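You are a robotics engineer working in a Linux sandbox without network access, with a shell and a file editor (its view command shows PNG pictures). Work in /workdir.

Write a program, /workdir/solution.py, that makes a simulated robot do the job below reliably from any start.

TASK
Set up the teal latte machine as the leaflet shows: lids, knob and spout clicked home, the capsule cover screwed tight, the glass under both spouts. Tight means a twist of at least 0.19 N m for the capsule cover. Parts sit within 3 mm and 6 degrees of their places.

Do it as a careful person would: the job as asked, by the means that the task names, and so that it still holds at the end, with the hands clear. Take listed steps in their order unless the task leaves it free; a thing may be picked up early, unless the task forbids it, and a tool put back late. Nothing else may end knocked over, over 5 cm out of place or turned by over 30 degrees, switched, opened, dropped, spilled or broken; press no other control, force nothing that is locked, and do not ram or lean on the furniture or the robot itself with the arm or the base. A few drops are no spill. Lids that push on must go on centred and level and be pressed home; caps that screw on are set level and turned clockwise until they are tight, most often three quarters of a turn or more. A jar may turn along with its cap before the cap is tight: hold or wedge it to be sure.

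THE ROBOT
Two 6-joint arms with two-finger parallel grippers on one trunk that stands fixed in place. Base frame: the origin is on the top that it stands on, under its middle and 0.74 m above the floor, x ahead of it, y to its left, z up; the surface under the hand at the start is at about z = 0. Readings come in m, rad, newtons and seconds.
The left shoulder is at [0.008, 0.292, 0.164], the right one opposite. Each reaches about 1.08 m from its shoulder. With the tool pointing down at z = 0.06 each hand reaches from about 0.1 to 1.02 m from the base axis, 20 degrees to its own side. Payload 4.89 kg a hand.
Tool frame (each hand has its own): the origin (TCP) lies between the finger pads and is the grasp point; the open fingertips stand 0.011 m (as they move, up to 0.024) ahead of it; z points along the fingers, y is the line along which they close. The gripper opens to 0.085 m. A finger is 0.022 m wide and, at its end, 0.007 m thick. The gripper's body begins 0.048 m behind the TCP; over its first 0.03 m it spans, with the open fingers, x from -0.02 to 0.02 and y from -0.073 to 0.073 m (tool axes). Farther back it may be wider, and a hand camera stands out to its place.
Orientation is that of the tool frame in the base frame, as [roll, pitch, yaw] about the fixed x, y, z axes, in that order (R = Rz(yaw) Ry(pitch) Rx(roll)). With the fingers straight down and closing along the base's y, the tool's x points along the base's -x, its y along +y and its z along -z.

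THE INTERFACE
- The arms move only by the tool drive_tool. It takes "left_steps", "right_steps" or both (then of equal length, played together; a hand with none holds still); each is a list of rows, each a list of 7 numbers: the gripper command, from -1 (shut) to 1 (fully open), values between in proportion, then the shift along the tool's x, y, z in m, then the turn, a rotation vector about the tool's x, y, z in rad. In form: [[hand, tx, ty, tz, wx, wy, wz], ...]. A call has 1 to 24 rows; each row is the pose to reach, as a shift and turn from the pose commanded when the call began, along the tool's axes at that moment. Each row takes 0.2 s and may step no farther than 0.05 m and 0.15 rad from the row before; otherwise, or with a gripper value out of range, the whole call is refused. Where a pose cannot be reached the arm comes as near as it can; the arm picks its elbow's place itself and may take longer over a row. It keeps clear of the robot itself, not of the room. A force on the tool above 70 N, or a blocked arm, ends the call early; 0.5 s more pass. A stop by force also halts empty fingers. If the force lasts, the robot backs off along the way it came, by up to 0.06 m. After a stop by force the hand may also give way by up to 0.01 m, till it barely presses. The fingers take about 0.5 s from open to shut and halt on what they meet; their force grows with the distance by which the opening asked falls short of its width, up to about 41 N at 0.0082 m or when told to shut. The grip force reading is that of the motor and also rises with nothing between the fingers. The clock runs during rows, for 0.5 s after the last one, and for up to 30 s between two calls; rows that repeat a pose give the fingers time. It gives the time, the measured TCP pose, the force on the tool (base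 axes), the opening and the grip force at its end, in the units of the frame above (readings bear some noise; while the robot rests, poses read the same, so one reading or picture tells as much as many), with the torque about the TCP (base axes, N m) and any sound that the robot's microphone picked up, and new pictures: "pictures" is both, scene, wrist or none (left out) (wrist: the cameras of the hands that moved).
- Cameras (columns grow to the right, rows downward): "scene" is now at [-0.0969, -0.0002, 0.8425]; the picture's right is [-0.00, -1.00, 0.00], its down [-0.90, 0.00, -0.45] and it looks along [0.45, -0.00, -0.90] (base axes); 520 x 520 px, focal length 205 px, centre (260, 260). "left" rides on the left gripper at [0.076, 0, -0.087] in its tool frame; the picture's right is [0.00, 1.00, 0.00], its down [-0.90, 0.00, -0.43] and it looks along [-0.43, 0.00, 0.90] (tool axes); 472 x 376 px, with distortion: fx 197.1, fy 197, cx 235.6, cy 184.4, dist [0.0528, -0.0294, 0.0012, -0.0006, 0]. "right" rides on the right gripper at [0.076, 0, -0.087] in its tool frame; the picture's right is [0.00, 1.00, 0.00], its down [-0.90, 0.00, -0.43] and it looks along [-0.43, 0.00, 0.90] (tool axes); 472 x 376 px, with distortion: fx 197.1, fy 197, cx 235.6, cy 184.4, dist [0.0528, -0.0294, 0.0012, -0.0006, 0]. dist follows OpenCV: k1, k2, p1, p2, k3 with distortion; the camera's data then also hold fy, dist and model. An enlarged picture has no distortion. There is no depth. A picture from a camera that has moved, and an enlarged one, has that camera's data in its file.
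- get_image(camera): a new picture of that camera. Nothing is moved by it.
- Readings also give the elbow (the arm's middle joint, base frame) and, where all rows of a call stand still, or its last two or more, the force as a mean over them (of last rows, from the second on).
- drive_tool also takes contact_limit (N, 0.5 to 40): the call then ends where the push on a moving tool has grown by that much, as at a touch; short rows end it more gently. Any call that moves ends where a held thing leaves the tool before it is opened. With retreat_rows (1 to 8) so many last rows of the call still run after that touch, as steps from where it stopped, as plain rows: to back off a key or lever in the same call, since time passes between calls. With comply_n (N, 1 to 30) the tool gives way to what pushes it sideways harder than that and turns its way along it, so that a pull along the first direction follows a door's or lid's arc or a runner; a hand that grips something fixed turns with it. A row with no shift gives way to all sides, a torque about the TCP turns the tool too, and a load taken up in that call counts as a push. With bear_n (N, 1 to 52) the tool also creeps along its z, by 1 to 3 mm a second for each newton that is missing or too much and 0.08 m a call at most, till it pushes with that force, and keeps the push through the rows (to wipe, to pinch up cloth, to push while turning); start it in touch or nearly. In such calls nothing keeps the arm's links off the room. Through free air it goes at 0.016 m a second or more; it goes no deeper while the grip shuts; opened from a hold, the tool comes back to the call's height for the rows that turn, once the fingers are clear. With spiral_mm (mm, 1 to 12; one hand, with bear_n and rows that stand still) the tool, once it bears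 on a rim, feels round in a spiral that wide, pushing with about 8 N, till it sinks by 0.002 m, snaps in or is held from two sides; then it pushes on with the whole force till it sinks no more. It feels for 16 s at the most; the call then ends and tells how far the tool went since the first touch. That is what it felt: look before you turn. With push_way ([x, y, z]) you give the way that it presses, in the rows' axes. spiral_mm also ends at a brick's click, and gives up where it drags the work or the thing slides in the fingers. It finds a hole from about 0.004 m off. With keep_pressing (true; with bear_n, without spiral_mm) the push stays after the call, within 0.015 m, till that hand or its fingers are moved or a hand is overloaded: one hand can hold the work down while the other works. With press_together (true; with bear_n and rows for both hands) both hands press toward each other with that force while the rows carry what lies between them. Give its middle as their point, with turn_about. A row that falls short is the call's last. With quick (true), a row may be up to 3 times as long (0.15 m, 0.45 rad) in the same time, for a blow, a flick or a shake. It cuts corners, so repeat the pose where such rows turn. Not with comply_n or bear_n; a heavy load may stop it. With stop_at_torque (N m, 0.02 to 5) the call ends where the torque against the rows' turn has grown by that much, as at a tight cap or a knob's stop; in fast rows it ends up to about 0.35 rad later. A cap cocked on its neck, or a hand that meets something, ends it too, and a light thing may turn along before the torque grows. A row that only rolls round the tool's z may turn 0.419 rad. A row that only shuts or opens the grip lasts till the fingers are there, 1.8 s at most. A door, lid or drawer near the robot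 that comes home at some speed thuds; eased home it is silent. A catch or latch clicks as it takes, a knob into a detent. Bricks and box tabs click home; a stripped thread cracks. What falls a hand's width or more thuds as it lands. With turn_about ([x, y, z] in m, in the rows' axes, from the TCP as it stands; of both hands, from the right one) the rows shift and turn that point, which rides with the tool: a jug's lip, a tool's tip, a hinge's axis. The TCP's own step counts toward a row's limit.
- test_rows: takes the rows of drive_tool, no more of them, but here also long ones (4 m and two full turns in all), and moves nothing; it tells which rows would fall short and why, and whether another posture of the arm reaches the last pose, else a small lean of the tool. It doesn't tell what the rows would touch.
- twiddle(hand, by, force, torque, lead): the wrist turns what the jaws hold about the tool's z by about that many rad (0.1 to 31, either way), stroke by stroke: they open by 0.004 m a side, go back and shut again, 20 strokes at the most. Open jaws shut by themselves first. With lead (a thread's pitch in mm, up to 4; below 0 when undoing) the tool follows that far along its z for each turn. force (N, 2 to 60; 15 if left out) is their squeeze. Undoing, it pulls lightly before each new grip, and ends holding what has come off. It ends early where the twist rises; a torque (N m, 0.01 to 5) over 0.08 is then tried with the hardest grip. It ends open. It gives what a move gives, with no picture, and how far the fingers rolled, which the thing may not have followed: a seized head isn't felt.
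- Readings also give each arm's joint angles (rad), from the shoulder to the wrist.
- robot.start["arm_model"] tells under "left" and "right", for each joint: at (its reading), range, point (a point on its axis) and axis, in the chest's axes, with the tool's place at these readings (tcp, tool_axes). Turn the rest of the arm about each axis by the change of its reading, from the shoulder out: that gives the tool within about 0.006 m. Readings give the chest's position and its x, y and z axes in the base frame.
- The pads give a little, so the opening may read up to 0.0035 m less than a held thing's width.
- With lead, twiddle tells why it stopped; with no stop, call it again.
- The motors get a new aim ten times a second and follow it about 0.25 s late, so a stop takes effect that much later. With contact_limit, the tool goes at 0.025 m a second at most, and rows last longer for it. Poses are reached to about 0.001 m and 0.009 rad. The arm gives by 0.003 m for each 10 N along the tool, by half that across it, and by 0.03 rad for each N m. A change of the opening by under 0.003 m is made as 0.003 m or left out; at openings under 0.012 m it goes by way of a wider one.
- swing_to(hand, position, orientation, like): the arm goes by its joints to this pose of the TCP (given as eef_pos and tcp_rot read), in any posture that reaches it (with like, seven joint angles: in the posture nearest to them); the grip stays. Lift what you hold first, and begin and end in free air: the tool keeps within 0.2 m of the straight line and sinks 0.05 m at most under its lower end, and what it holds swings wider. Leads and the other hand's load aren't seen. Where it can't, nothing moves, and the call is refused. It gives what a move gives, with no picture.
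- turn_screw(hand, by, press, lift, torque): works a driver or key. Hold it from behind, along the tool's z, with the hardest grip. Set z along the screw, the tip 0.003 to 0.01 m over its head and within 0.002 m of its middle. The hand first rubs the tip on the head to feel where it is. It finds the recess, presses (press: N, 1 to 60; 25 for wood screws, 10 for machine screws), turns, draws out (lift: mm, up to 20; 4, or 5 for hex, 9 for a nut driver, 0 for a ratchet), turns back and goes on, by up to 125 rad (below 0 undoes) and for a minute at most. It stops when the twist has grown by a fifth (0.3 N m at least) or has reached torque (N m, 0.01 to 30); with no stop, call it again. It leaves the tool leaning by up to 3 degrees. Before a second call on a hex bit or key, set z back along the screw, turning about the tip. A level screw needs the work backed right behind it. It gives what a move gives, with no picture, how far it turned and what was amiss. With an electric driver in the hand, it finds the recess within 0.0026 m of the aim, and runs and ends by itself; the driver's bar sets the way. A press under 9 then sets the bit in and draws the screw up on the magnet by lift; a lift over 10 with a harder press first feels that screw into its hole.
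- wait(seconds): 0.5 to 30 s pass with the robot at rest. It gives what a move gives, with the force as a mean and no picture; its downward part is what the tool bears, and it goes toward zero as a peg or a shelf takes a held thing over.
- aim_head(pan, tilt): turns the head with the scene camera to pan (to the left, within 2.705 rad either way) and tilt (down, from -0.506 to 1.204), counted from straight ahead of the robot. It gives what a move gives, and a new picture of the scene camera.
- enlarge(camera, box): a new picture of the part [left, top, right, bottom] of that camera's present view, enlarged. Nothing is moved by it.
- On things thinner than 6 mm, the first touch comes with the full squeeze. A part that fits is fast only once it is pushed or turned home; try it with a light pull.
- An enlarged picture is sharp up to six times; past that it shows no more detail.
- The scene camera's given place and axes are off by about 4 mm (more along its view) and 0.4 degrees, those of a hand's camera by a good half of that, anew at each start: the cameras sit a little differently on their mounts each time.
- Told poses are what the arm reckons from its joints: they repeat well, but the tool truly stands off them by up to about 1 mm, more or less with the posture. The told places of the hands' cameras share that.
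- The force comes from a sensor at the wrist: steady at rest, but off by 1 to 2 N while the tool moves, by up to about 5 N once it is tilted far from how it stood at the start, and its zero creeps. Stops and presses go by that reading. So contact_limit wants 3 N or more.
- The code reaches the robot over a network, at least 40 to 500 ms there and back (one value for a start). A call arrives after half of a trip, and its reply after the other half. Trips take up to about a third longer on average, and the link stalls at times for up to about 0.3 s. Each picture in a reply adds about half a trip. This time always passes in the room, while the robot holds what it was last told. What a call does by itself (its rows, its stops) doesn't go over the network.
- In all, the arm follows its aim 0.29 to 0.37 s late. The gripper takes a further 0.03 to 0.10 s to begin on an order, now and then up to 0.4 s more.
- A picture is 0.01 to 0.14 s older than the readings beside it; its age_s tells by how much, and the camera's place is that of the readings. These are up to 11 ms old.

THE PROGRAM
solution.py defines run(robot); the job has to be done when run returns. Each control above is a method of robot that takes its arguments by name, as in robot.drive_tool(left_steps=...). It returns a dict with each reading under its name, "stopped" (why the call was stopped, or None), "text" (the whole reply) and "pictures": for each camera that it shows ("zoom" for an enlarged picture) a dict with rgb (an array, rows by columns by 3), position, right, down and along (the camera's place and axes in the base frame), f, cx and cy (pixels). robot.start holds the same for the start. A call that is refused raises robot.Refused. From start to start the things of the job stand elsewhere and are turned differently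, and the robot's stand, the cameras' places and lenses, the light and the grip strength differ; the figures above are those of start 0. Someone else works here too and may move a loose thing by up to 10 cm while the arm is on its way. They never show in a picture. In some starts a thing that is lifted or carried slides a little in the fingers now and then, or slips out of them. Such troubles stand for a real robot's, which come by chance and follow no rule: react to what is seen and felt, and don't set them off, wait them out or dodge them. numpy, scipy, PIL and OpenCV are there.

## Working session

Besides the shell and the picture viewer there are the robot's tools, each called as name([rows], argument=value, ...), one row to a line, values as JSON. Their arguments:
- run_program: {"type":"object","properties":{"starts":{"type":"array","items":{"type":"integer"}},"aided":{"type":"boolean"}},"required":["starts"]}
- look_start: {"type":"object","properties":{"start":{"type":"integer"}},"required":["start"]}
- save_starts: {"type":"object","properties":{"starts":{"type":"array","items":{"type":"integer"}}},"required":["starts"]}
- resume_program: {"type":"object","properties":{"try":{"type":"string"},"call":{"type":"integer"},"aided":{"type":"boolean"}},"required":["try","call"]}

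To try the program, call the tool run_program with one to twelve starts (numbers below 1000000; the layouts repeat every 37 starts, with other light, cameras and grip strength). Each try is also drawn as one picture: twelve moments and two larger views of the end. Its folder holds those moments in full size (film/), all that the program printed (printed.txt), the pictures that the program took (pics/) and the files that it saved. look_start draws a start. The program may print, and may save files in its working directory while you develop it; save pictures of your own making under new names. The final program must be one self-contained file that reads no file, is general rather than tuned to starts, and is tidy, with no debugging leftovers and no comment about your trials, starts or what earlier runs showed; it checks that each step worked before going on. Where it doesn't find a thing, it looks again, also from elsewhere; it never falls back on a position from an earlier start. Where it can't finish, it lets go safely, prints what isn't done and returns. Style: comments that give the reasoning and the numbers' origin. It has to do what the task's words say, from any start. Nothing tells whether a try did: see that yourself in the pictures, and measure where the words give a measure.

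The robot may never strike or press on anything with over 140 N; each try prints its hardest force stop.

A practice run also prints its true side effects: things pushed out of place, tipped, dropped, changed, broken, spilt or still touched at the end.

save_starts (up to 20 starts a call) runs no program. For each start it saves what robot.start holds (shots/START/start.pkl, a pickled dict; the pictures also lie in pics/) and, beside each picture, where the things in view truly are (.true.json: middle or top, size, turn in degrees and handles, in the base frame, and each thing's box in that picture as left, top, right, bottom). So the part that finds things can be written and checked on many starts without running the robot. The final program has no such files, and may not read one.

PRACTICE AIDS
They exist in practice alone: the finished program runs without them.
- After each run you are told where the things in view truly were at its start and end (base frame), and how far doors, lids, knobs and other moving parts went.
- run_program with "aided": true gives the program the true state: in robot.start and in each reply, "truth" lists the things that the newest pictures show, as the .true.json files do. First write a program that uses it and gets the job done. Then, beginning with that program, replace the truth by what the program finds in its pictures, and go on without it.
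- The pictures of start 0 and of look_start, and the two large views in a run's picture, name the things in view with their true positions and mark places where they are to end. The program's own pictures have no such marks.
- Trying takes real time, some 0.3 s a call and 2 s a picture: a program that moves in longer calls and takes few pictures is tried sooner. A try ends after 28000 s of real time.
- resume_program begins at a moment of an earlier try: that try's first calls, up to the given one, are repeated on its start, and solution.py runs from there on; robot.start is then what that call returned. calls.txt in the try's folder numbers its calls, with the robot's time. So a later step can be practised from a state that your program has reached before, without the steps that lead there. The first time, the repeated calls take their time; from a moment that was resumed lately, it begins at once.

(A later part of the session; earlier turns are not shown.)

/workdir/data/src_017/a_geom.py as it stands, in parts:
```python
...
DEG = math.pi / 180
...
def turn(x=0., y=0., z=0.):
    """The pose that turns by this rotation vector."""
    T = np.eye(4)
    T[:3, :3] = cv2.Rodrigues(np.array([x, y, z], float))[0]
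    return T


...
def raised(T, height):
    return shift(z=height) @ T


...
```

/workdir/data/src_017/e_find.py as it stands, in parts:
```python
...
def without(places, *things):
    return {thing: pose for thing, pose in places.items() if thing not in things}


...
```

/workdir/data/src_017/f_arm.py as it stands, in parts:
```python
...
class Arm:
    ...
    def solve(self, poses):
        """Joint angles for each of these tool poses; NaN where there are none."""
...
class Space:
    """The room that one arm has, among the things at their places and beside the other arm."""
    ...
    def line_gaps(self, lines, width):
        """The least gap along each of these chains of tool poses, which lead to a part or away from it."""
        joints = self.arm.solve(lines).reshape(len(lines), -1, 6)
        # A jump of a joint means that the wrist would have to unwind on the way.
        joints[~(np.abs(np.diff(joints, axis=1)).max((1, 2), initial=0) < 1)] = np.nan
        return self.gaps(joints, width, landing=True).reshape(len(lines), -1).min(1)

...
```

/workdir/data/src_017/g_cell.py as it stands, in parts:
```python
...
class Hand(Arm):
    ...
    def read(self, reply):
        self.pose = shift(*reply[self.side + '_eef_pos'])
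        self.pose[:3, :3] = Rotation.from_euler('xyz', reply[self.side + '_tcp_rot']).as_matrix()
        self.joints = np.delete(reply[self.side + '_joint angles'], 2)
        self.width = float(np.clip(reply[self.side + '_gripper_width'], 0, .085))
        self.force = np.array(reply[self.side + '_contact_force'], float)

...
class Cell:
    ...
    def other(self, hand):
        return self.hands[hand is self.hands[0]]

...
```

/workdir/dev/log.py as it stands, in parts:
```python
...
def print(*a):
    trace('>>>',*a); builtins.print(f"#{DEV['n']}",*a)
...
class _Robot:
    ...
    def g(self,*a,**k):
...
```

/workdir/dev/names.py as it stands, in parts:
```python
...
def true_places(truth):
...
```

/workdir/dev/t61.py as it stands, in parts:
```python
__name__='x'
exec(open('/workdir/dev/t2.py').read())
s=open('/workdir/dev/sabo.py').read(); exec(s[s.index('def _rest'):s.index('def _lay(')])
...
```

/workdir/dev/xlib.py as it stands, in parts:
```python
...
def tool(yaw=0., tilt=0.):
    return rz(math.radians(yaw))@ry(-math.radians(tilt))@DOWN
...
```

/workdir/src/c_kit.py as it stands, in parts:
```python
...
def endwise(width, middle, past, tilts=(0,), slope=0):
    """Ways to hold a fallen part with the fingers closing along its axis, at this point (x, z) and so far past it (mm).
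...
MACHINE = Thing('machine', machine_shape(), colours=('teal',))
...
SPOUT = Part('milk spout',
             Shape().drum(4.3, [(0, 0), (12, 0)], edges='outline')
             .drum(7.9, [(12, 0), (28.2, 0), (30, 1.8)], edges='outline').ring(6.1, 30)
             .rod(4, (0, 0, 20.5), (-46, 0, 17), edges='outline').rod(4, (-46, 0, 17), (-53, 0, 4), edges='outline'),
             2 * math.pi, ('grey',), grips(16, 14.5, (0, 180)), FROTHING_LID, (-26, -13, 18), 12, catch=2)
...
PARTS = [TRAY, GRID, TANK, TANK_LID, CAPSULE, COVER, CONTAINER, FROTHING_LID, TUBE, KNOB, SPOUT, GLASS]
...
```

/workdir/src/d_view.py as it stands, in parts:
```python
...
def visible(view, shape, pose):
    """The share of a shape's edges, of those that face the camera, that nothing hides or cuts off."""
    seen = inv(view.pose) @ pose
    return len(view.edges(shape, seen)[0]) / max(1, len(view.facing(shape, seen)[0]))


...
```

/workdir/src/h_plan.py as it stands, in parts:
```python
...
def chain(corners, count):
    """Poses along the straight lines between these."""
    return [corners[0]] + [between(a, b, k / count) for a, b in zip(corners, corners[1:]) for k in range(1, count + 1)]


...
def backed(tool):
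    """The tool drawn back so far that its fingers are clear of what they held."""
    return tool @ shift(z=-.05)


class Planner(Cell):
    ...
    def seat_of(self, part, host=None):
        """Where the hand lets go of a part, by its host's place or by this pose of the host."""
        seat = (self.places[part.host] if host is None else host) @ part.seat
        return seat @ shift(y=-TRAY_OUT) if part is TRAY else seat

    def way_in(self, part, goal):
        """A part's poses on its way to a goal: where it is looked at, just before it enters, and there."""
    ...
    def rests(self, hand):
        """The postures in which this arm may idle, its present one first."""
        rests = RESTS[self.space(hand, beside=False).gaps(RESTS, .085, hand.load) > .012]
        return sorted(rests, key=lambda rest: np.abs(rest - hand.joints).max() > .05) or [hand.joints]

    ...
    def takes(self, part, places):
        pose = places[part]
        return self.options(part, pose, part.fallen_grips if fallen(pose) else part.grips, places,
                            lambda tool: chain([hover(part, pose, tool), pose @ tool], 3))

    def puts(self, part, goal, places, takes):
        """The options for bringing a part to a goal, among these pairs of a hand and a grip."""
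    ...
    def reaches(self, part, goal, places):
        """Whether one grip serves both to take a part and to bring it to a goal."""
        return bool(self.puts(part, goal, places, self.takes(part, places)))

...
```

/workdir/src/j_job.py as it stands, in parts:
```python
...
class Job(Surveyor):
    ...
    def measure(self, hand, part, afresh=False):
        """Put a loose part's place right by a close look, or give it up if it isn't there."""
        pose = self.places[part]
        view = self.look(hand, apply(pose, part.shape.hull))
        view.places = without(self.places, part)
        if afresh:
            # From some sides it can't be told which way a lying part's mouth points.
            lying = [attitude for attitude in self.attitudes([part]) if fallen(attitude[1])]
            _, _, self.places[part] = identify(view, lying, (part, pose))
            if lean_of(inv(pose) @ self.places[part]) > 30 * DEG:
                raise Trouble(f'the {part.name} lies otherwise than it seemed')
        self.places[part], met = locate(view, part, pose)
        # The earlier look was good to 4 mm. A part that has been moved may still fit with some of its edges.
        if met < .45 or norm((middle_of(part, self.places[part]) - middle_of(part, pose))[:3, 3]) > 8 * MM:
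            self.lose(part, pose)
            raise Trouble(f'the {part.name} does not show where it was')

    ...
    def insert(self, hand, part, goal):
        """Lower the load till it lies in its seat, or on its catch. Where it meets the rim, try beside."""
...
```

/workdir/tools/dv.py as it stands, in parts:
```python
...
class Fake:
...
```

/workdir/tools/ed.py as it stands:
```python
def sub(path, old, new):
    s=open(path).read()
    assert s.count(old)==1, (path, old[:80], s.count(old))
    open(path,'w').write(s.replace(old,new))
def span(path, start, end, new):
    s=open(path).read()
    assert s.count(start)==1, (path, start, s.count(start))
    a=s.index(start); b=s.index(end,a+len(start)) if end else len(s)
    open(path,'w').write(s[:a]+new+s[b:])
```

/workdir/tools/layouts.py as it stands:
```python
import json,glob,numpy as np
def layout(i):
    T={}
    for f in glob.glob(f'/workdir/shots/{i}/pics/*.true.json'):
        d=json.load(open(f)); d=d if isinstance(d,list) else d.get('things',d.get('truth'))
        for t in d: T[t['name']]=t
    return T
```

```bash
cd /workdir && python3 - <<'E'
import sys; sys.path.insert(0,'tools')
from ed import sub, span
sub('src/j_job.py',"""        view.places = without(self.places, part)
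        if afresh:""","""        view.places = without(self.places, part)
        # The tube, where it stands just in front of the lens, hides a whole part.
        if visible(view, part.shape, pose) < .2:
            return
        if afresh:""")
E
time python3 dev/t50.py 6 spout
```

```text
milk spout     fall 0 lean 90: 90>0>NONE(28mm 6s) 90>0>NONE(20mm 9s) 90>0>NONE(12mm 6s) NONE(7mm 1s) 90>0>NONE(36mm 6s) 0>NONE(13mm 3s)
milk spout     fall 1 lean 90: NONE(12mm 33s) 0>seat(35mm 1s) 0>seat(13mm 1s) NONE(6mm 27s) NONE(30mm 39s) NONE(8mm 25s)
milk spout     fall 3 lean 168: 168>98>NONE(60mm 66s) NONE(18mm 0s) 168>98>NONE(50mm 54s) 168>98>90>0>seat(40mm 9s) NONE(5mm 0s) 98>NONE(15mm 52s)
real	5m39.901s
user	5m38.586s
sys	0m0.250s
```

```bash
cd /workdir && cat > dev/t89.py <<'E'
__name__='x'
exec(open('/workdir/dev/t2.py').read())
part=SPOUT
for i in map(int,sys.argv[1:]):
    j=Job(Fake(i)); j.places.update(true_places(layout(i).values()))
    for q in PARTS[:PARTS.index(part)]: j.places[q]=j.places[q.host]@q.seat; j.seated.append(q)
    for h in j.hands: h.joints=j.rests(h)[0]
    arm=[g for g in part.fallen_grips if g.width<.009]
    print('layout',i,j.places[MACHINE][:2,3])
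    for yaw in range(0,161,20):
        G=raised(j.seat_of(part),part.catch)@turn(z=yaw*DEG)
        o=j.puts(part,G,j.places,list(itertools.product(j.hands,arm)))
        # side: +1 if the tool points along the part's +y
        s=sorted((h.side[0]+('+' if g.tool[1,2]>0 else '-')+('c' if g.tool[0,0]>0 else 'd')+f'{g.tool[0,2]*57:.0f}',round(c[0],1)) for (h,g),c in o.items())
        t=j.takes(part,{**j.places,part:G})
        print('  ',yaw,' '.join(f'{a}:{b}' for a,b in s),'| takes',len(t),'reaches',j.reaches(part,j.seat_of(part),{**j.places,part:G}))
E
time python3 dev/t89.py 0 4 8 9
```

```text
layout 0 [ 0.37 -0.06]
   0  | takes 12 reaches True
   20  | takes 16 reaches True
   40  | takes 12 reaches True
   60  | takes 24 reaches True
   80  | takes 12 reaches False
   100 r-c12:4.3 r-d12:4.3 | takes 12 reaches False
   120 r-c12:8.8 r-d12:8.8 | takes 0 reaches False
   140  | takes 10 reaches True
   160  | takes 12 reaches True
layout 4 [0.34 0.08]
   0  | takes 12 reaches True
   20  | takes 16 reaches True
   40  | takes 12 reaches True
   60 l+c12:6.2 | takes 23 reaches True
   80  | takes 12 reaches False
   100  | takes 12 reaches False
   120  | takes 0 reaches False
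   140  | takes 8 reaches True
   160  | takes 12 reaches True
layout 8 [ 0.31 -0.01]
   0  | takes 12 reaches True
   20  | takes 14 reaches True
   40  | takes 12 reaches True
   60  | takes 24 reaches True
   80  | takes 10 reaches False
   100 r-c12:4.5 | takes 12 reaches False
   120  | takes 0 reaches False
   140  | takes 10 reaches True
   160  | takes 12 reaches True
layout 9 [ 0.42 -0.07]
   0  | takes 12 reaches True
   20  | takes 16 reaches True
   40  | takes 12 reaches True
   60  | takes 24 reaches True
   80  | takes 12 reaches False
   100 r-c12:4.2 r-d12:4.2 | takes 12 reaches False
   120  | takes 0 reaches False
   140  | takes 10 reaches True
   160  | takes 12 reaches True
real	0m11.411s
user	0m11.534s
sys	0m0.044s
```

```bash
cd /workdir && cat > dev/t90.py <<'E'
__name__='x'
exec(open('/workdir/dev/t2.py').read())
part=SPOUT
for i in map(int,sys.argv[1:]):
    j=Job(Fake(i)); j.places.update(true_places(layout(i).values()))
    for q in PARTS[:PARTS.index(part)]: j.places[q]=j.places[q.host]@q.seat; j.seated.append(q)
    for h in j.hands: h.joints=j.rests(h)[0]
    arm=endwise(8,(-33,18),4.3,(0,25,-25),4.3)
    print('layout',i,j.places[MACHINE][:2,3])
    for yaw in range(0,161,20):
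        G=raised(j.seat_of(part),part.catch)@turn(z=yaw*DEG); out=[]
        for h in j.hands:
          for g in arm:
            if g.tool[0,0]<0: continue
            line=[p@g.tool for p in chain(j.way_in(part,G),3)]+[backed(G@g.tool)]
            q=h.solve(line); name=h.side[0]+('+' if g.tool[1,2]>0 else '-')+f'{g.tool[0,2]*57:.0f}'
            if not np.isfinite(q).all(): out.append(name+':IK'); continue
            gaps={t.name:Space(h,{t:P},j.other(h),None).line_gaps([line],.02)[0] for t,P in without(j.places,part).items()}
            w=min(gaps,key=gaps.get); out.append(f"{name}:{w[:5] if max(gaps.values())>gaps[w]+1e-4 else 'self'}{gaps[w]*1e3:.0f}")
        print('  ',yaw,' '.join(out))
E
time python3 dev/t90.py 0 4 8
```

```text
layout 0 [ 0.37 -0.06]
   0 l+-0:IK l+-24:IK l+24:IK l--0:leafl-69 l--24:IK l-24:leafl-78 r+-0:IK r+-24:IK r+24:IK r--0:leafl-79 r--24:leafl-54 r-24:leafl-78
   20 l+-0:IK l+-24:self-43 l+24:IK l--0:leafl-78 l--24:leafl-78 l-24:water-52 r+-0:IK r+-24:IK r+24:IK r--0:leafl-79 r--24:leafl-67 r-24:leafl-64
   40 l+-0:IK l+-24:self-76 l+24:IK l--0:leafl-48 l--24:leafl-80 l-24:IK r+-0:IK r+-24:IK r+24:IK r--0:leafl-71 r--24:leafl-72 r-24:water-45
   60 l+-0:self-89 l+-24:IK l+24:IK l--0:IK l--24:machi-51 l-24:IK r+-0:IK r+-24:IK r+24:IK r--0:water-55 r--24:leafl-73 r-24:water-34
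   80 l+-0:IK l+-24:IK l+24:self-104 l--0:IK l--24:IK l-24:IK r+-0:IK r+-24:froth-14 r+24:IK r--0:water-28 r--24:water-59 r-24:tank 2
   100 l+-0:IK l+-24:IK l+24:IK l--0:IK l--24:IK l-24:IK r+-0:froth-10 r+-24:froth-20 r+24:IK r--0:tank -1 r--24:machi-36 r-24:glass4
   120 l+-0:IK l+-24:IK l+24:IK l--0:IK l--24:IK l-24:IK r+-0:froth-20 r+-24:froth-20 r+24:self-17 r--0:froth3 r--24:tank -11 r-24:IK
   140 l+-0:IK l+-24:IK l+24:IK l--0:IK l--24:IK l-24:mast-56 r+-0:froth-20 r+-24:leafl-54 r+24:froth-16 r--0:IK r--24:froth-2 r-24:IK
   160 l+-0:IK l+-24:leafl-78 l+24:IK l--0:mast-73 l--24:IK l-24:IK r+-0:leafl-53 r+-24:leafl-63 r+24:froth-19 r--0:IK r--24:froth-8 r-24:IK
layout 4 [0.34 0.08]
   0 l+-0:IK l+-24:IK l+24:IK l--0:leafl-72 l--24:leafl-69 l-24:leafl-79 r+-0:IK r+-24:IK r+24:IK r--0:room-81 r--24:leafl-52 r-24:leafl-80
   20 l+-0:IK l+-24:froth1 l+24:IK l--0:leafl-79 l--24:leafl-67 l-24:water-52 r+-0:IK r+-24:IK r+24:IK r--0:leafl-79 r--24:leafl-75 r-24:IK
   40 l+-0:froth3 l+-24:froth1 l+24:IK l--0:leafl-45 l--24:leafl-80 l-24:water-45 r+-0:IK r+-24:IK r+24:IK r--0:leafl-80 r--24:leafl-73 r-24:IK
   60 l+-0:mast-0 l+-24:froth-3 l+24:IK l--0:water-55 l--24:leafl-51 l-24:IK r+-0:IK r+-24:IK r+24:IK r--0:water-55 r--24:leafl-80 r-24:water-34
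   80 l+-0:froth4 l+-24:froth-14 l+24:mast-12 l--0:IK l--24:water-59 l-24:IK r+-0:IK r+-24:IK r+24:IK r--0:water-28 r--24:water-59 r-24:self-18
   100 l+-0:froth-10 l+-24:leafl-42 l+24:self-1 l--0:IK l--24:IK l-24:IK r+-0:IK r+-24:froth-20 r+24:IK r--0:tank -1 r--24:machi-36 r-24:mast-26
   120 l+-0:leafl-27 l+-24:leafl-80 l+24:froth-11 l--0:IK l--24:IK l-24:IK r+-0:IK r+-24:leafl-25 r+24:IK r--0:mast-13 r--24:tank -11 r-24:froth9
   140 l+-0:leafl-80 l+-24:leafl-67 l+24:froth-16 l--0:IK l--24:IK l-24:IK r+-0:froth-20 r+-24:leafl-54 r+24:IK r--0:froth-3 r--24:self-9 r-24:IK
   160 l+-0:leafl-77 l+-24:leafl-66 l+24:leafl-78 l--0:IK l--24:IK l-24:IK r+-0:leafl-53 r+-24:leafl-73 r+24:froth-19 r--0:IK r--24:froth-8 r-24:IK
layout 8 [ 0.31 -0.01]
   0 l+-0:IK l+-24:IK l+24:IK l--0:room-94 l--24:room-86 l-24:leafl-64 r+-0:IK r+-24:IK r+24:IK r--0:leafl-80 r--24:leafl-54 r-24:leafl-80
   20 l+-0:IK l+-24:mast-36 l+24:IK l--0:leafl-68 l--24:room-88 l-24:IK r+-0:IK r+-24:IK r+24:IK r--0:leafl-77 r--24:leafl-68 r-24:leafl-78
   40 l+-0:mast-34 l+-24:self-87 l+24:IK l--0:leafl-54 l--24:leafl-67 l-24:IK r+-0:IK r+-24:IK r+24:IK r--0:leafl-78 r--24:leafl-68 r-24:leafl-49
   60 l+-0:self-86 l+-24:IK l+24:mast-34 l--0:IK l--24:leafl-53 l-24:IK r+-0:IK r+-24:IK r+24:self-65 r--0:water-55 r--24:leafl-78 r-24:water-34
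   80 l+-0:IK l+-24:IK l+24:self-86 l--0:IK l--24:IK l-24:IK r+-0:IK r+-24:froth-14 r+24:IK r--0:water-28 r--24:leafl-63 r-24:tank 2
   100 l+-0:IK l+-24:IK l+24:IK l--0:IK l--24:IK l-24:IK r+-0:self-16 r+-24:froth-20 r+24:IK r--0:tank -1 r--24:machi-36 r-24:mast-5
   120 l+-0:IK l+-24:leafl-77 l+24:IK l--0:IK l--24:IK l-24:IK r+-0:froth-20 r+-24:leafl-39 r+24:self-42 r--0:mast2 r--24:tank -11 r-24:mast-47
   140 l+-0:IK l+-24:room-84 l+24:IK l--0:IK l--24:IK l-24:IK r+-0:froth-20 r+-24:leafl-54 r+24:froth-16 r--0:mast-31 r--24:froth-2 r-24:IK
   160 l+-0:room-88 l+-24:room-89 l+24:IK l--0:IK l--24:IK l-24:IK r+-0:leafl-54 r+-24:leafl-65 r+24:froth-19 r--0:IK r--24:mast-24 r-24:IK
real	0m4.671s
user	0m4.851s
sys	0m0.016s
```

```bash
cd /workdir && wc -l src/* && diff -ru data/src_017 src | head -400
```

```text
    89 src/a_geom.py
   162 src/b_shape.py
   281 src/c_kit.py
   255 src/d_view.py
   218 src/e_find.py
   231 src/f_arm.py
   261 src/g_cell.py
   278 src/h_plan.py
   195 src/i_look.py
   356 src/j_job.py
  2326 total
diff -ru data/src_017/b_shape.py src/b_shape.py
--- data/src_017/b_shape.py	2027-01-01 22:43:04.454256450 +0000
+++ src/b_shape.py	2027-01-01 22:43:04.468769440 +0000
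@@ -19,13 +19,14 @@
     Sizes are given in mm. Each edge sample has a point, a tangent and the normals of
     the two faces that meet there. A crease shows if either face is turned to the
     camera; any other edge only where it is the outline. 'tone' tells, where it is
-    known, whether the left of the tangent (seen from above) is the lighter side.
+    known, whether the left of the tangent (seen from above) is the lighter side. Last come
+    the sample's weight and the length of the straight stretch that it lies on.
     """
     SPACING = 2.5
 
     def __init__(self, clear=False):
         self.clear = clear
-        self.samples = np.zeros((0, 15))
+        self.samples = np.zeros((0, 16))
         self.solids, self.blocks = [], []
 
     def _edges(self, starts, ends, normals_a, normals_b, crease, at, tone=0):
@@ -38,7 +39,7 @@
             turned = at[:3, :3] @ np.c_[(q - p) / length, a, b]
             for k in range(count):
                 point = apply(at, (p + (q - p) * (k + .5) / count) * MM)
-                rows.append([*point, *turned.T.ravel(), sharp, tone, min(1., length / self.SPACING)])
+                rows.append([*point, *turned.T.ravel(), sharp, tone, min(1., length / self.SPACING), length * MM])
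         if rows:
             self.samples = np.vstack([self.samples, rows])
 
diff -ru data/src_017/c_kit.py src/c_kit.py
--- data/src_017/c_kit.py	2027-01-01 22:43:04.454306480 +0000
+++ src/c_kit.py	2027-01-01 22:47:19.860817181 +0000
@@ -89,12 +89,13 @@
             for yaw in yaws for tilt in {*tilts, *np.negative(tilts)} - {-180}]
 
 
-def endwise(width, middle, past, tilts=(0,)):
+def endwise(width, middle, past, tilts=(0,), slope=0):
     """Ways to hold a fallen part with the fingers closing along its axis, at this point (x, z) and so far past it (mm).
 
-    They serve to take it away from what it has rolled against.
+    They serve to take it away from what it has rolled against. 'slope' (degrees) lays the pads along a slanting rod.
     """
-    return [Grip(shift(middle[0] * MM, 0, middle[1] * MM) @ turn(x=side * 90 * DEG) @ grip.tool, grip.width, 90, grip.cost)
+    frame = shift(middle[0] * MM, 0, middle[1] * MM) @ turn(y=-slope * DEG)
+    return [Grip(frame @ turn(x=side * 90 * DEG) @ grip.tool, grip.width, 90, grip.cost)
             for side in (1, -1) for grip in grips(width, -past, (0, 180), tilts, cost=2)]
 
 
@@ -250,11 +251,11 @@
 TUBE.may_fall([(0, 88.1, 0)], slanted(16, 118.4, tilts=(60,), up=-2) + slanted(16, 117, tilts=(90,))
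               + [grip for height in (30, 60, 90) for grip in slanted(8.6, height, tilts=(90,))])
 KNOB.may_fall([(0, 90, 0), (0, 180, 0)], slanted(28, 11) + endwise(22, (0, 11), 3))
-# On its side, the spout is turned by the 4 mm of its head that stand above its arm. From its head it is
+# On its side, the spout is taken by its arm, and a level hand sets it upright. From its head it is
 # brought onto its side by way of a stand with the arm up, from which it rolls over.
 SPOUT.may_fall([(90, 0, 4.3), (-90, 0, -4.3), (0, 98, 0), (0, 192, 0)],
-               slanted(15.8, 24.6, (90, 270), (30, 38), up=4) + slanted(15.8, 21, tilts=(45, 140, 180))
-               + endwise(30, (0, 15), 5, (0, 25, -25)) + endwise(8, (-27, 18.5), 4.5, (0, 25, -25)))
+               slanted(15.8, 21, tilts=(45, 140, 180)) + endwise(30, (0, 15), 5, (0, 25, -25))
+               + endwise(8, (-31, 18.1), 4.3, (0, 12, -12), 4.3))
 GLASS.may_fall([(0, 86, 0), (0, 180, 0)], slanted(52.5, 50, tilts=(45, 90)) + slanted(48, 24, tilts=(135, 180))
                + endwise(76, (0, 38), 3))
 
diff -ru data/src_017/d_view.py src/d_view.py
--- data/src_017/d_view.py	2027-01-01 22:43:04.454271070 +0000
+++ src/d_view.py	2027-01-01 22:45:40.481674789 +0000
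@@ -78,14 +78,14 @@
         direction = np.rint(np.arctan2(normals[:, 1], normals[:, 0]) * 8 / math.pi).astype(int) % 8
         return weight @ self.crests[direction[:, None], row, column] / weight.sum()
 
-    def response(self, pixels, normals, tone, blur, faint):
+    def response(self, pixels, normals, tone, blur, averaged):
         """How strong an edge across these normals is at these pixels (rows by columns).
 
-        A faint edge is averaged over five places along it, which halves the grain.
+        Some edges are averaged over five places along them, which halves the grain.
         """
-        steps = [normals[..., ::-1] * (k, -k) for k in ((-6, -3, 0, 3, 6) if faint else (0,))]
+        steps = [averaged * normals[..., ::-1] * (k, -k) for k in (-6, -3, 0, 3, 6)]
         g = sum(cv2.remap(self.slopes(blur), (pixels + step).astype(np.float32), None, cv2.INTER_LINEAR)
-                for step in steps) * (.4 if faint else 1)
+                for step in steps) * np.where(averaged, .4, .2)
         nx, ny = normals[..., :1], normals[..., 1:]
         across = g[..., :3] * nx + g[..., 3:] * ny
         along = g[..., 3:] * nx - g[..., :3] * ny
@@ -144,7 +144,9 @@
     span = max(2.5, reach * scale)
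     offsets = np.linspace(-span, span, 2 * min(30, int(2 * span)) + 1)
     probe = pixels[:, None] + normals[:, None] * offsets[:, None]
-    strength = view.response(probe, normals[:, None], s[:, 13:14], 1.2 if span < 12 else 2., shape.clear)
+    # The edges of clear things are always faint. Others are averaged where they run straight for 24 pixels.
+    averaged = shape.clear | (s[:, 15] * scale > 24)
+    strength = view.response(probe, normals[:, None], s[:, 13:14], 1.2 if span < 12 else 2., averaged[:, None, None])
     left, middle, right = strength[:, :-2], strength[:, 1:-1], strength[:, 2:]
     merit = ((middle >= left) & (middle > right)) * firmness(middle) * middle ** .25
     merit = merit * np.exp(-(offsets[1:-1] / span) ** 2 * 1.5)
diff -ru data/src_017/h_plan.py src/h_plan.py
--- data/src_017/h_plan.py	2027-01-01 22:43:04.454355810 +0000
+++ src/h_plan.py	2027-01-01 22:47:19.860645821 +0000
@@ -104,10 +104,11 @@
         spaces = {hand: Space(hand, without(places, part), self.other(hand), None) for hand in self.hands}
         out = {}
         for grip in grips:
-            # The fingers come from above, and they close level on a part that lies.
+            # The fingers come from above, unless to set the spout upright. They close level on a part that lies.
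+            flattest = .1 if part is SPOUT and not fallen(pose) else -.3
             rises = [(pose @ spin @ grip.tool)[2] for spin in part.turns]
             spins = [spin for spin, rise in zip(part.turns, rises)
-                     if rise[2] < -.3 and (abs(rise[1]) < .1 or not fallen(pose))]
+                     if rise[2] < flattest and (abs(rise[1]) < .1 or not fallen(pose))]
             lines = [line(spin @ grip.tool) for spin in spins]
             for hand in self.hands if lines else ():
                 gaps = spaces[hand].line_gaps(lines, opened(grip.width))
@@ -171,9 +172,11 @@
     def spots(self, part, here, rest):
         """Poses in which a part may wait on the bench in this rest, the roomiest and those nearest to 'here' first."""
         if part in IN_BLOCK and not fallen(rest):
-            # It can't stand, but in its hole.
+            # It can't stand, but in a hole: in the block, or loosely in its seat, with the spout's arm to the front.
             for yaw in range(0, 360, 45) if BLOCK in self.places else ():
                 yield self.places[BLOCK] @ shift(*IN_BLOCK[part][:3, 3]) @ turn(z=yaw * DEG)
+            for yaw in range(20, 141, 20) if part is SPOUT and part.host in self.seated else ():
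+                yield raised(self.seat_of(part), part.catch) @ turn(z=yaw * DEG)
             return
         radius = np.hypot(*apply(rest, part.shape.hull)[:, :2].T).max()
         points = np.array([(x, y, .01) for x in np.arange(.1, .53, .02) for y in np.arange(-.44, .47, .02)])
diff -ru data/src_017/j_job.py src/j_job.py
--- data/src_017/j_job.py	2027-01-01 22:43:04.454383580 +0000
+++ src/j_job.py	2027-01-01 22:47:36.702112646 +0000
@@ -17,6 +17,9 @@
         pose = self.places[part]
         view = self.look(hand, apply(pose, part.shape.hull))
         view.places = without(self.places, part)
+        # The tube, where it stands just in front of the lens, hides a whole part.
+        if visible(view, part.shape, pose) < .2:
+            return
         if afresh:
             # From some sides it can't be told which way a lying part's mouth points.
             lying = [attitude for attitude in self.attitudes([part]) if fallen(attitude[1])]
@@ -24,7 +27,8 @@
             if lean_of(inv(pose) @ self.places[part]) > 30 * DEG:
                 raise Trouble(f'the {part.name} lies otherwise than it seemed')
         self.places[part], met = locate(view, part, pose)
-        if met < .45:
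+        # The earlier look was good to 4 mm. A part that has been moved may still fit with some of its edges.
+        if met < .45 or norm((middle_of(part, self.places[part]) - middle_of(part, pose))[:3, 3]) > 8 * MM:
             self.lose(part, pose)
             raise Trouble(f'the {part.name} does not show where it was')
 
@@ -32,8 +36,7 @@
         """See how the load sits in the fingers, where it may have slid. If the picture doesn't tell, touch will."""
         part, pose = hand.load[0], hand.load_pose
         view = self.look(hand, apply(pose, part.shape.hull), .02)
-        x, y, z = apply(hand.pose, (0, 0, fingertip(hand.width) - 7 * MM))
-        pads = standing(x, y, hand.pads_yaw, z)
+        pads = hand.pose @ shift(z=fingertip(hand.width) - 7 * MM)
         found, met = seek(view, part.shape, pose, BY_ITS_HEAD if part in IN_BLOCK else IN_HAND, pads)
         if met > .4:
             hand.load = part, inv(hand.pose) @ found
@@ -91,7 +94,7 @@
     # --- placing
 
     def set_down(self, hand, spot):
-        """Lower the load onto this spot of the bench till it touches, or into its hole in the block, and let go."""
+        """Lower the load onto this spot of the bench till it touches, or into the hole there, and let go."""
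         part = hand.load[0]
         self.travel(hand, hand.carrying_to(self.way_in(part, spot)[0]), .05)
         self.measure_load(hand)
@@ -99,6 +102,8 @@
             self.go(hand, hand.carrying_to(raised(spot, 8 * MM)), 8 * MM, contact_limit=5)
             self.line(hand, hand.carrying_to(raised(spot, -.02)), 2 * MM, contact_limit=4)
         else:
+            if norm((inv(self.seat_of(part)) @ spot)[:3, 3]) < .01:
+                spot = self.measure_seat(hand, part) @ inv(self.seat_of(part)) @ spot
             self.insert(hand, part, spot)
         pose = kept_level(part, spot, hand.load_pose)
         try:
@@ -117,6 +122,9 @@
         self.travel(hand, hand.carrying_to(self.way_in(part, self.seat_of(part) @ plan.spin)[0]), .11)
         self.measure_load(hand)
         goal = self.measure_seat(hand, part) @ plan.spin
+        if part is GLASS:
+            # It has only millimetres to spare over the grid's edge, and may have slid down in the fingers.
+            self.go(hand, hand.carrying_to(self.way_in(part, goal)[0]), contact_limit=5)
         self.insert(hand, part, goal)
         try:
             if part is COVER:
```

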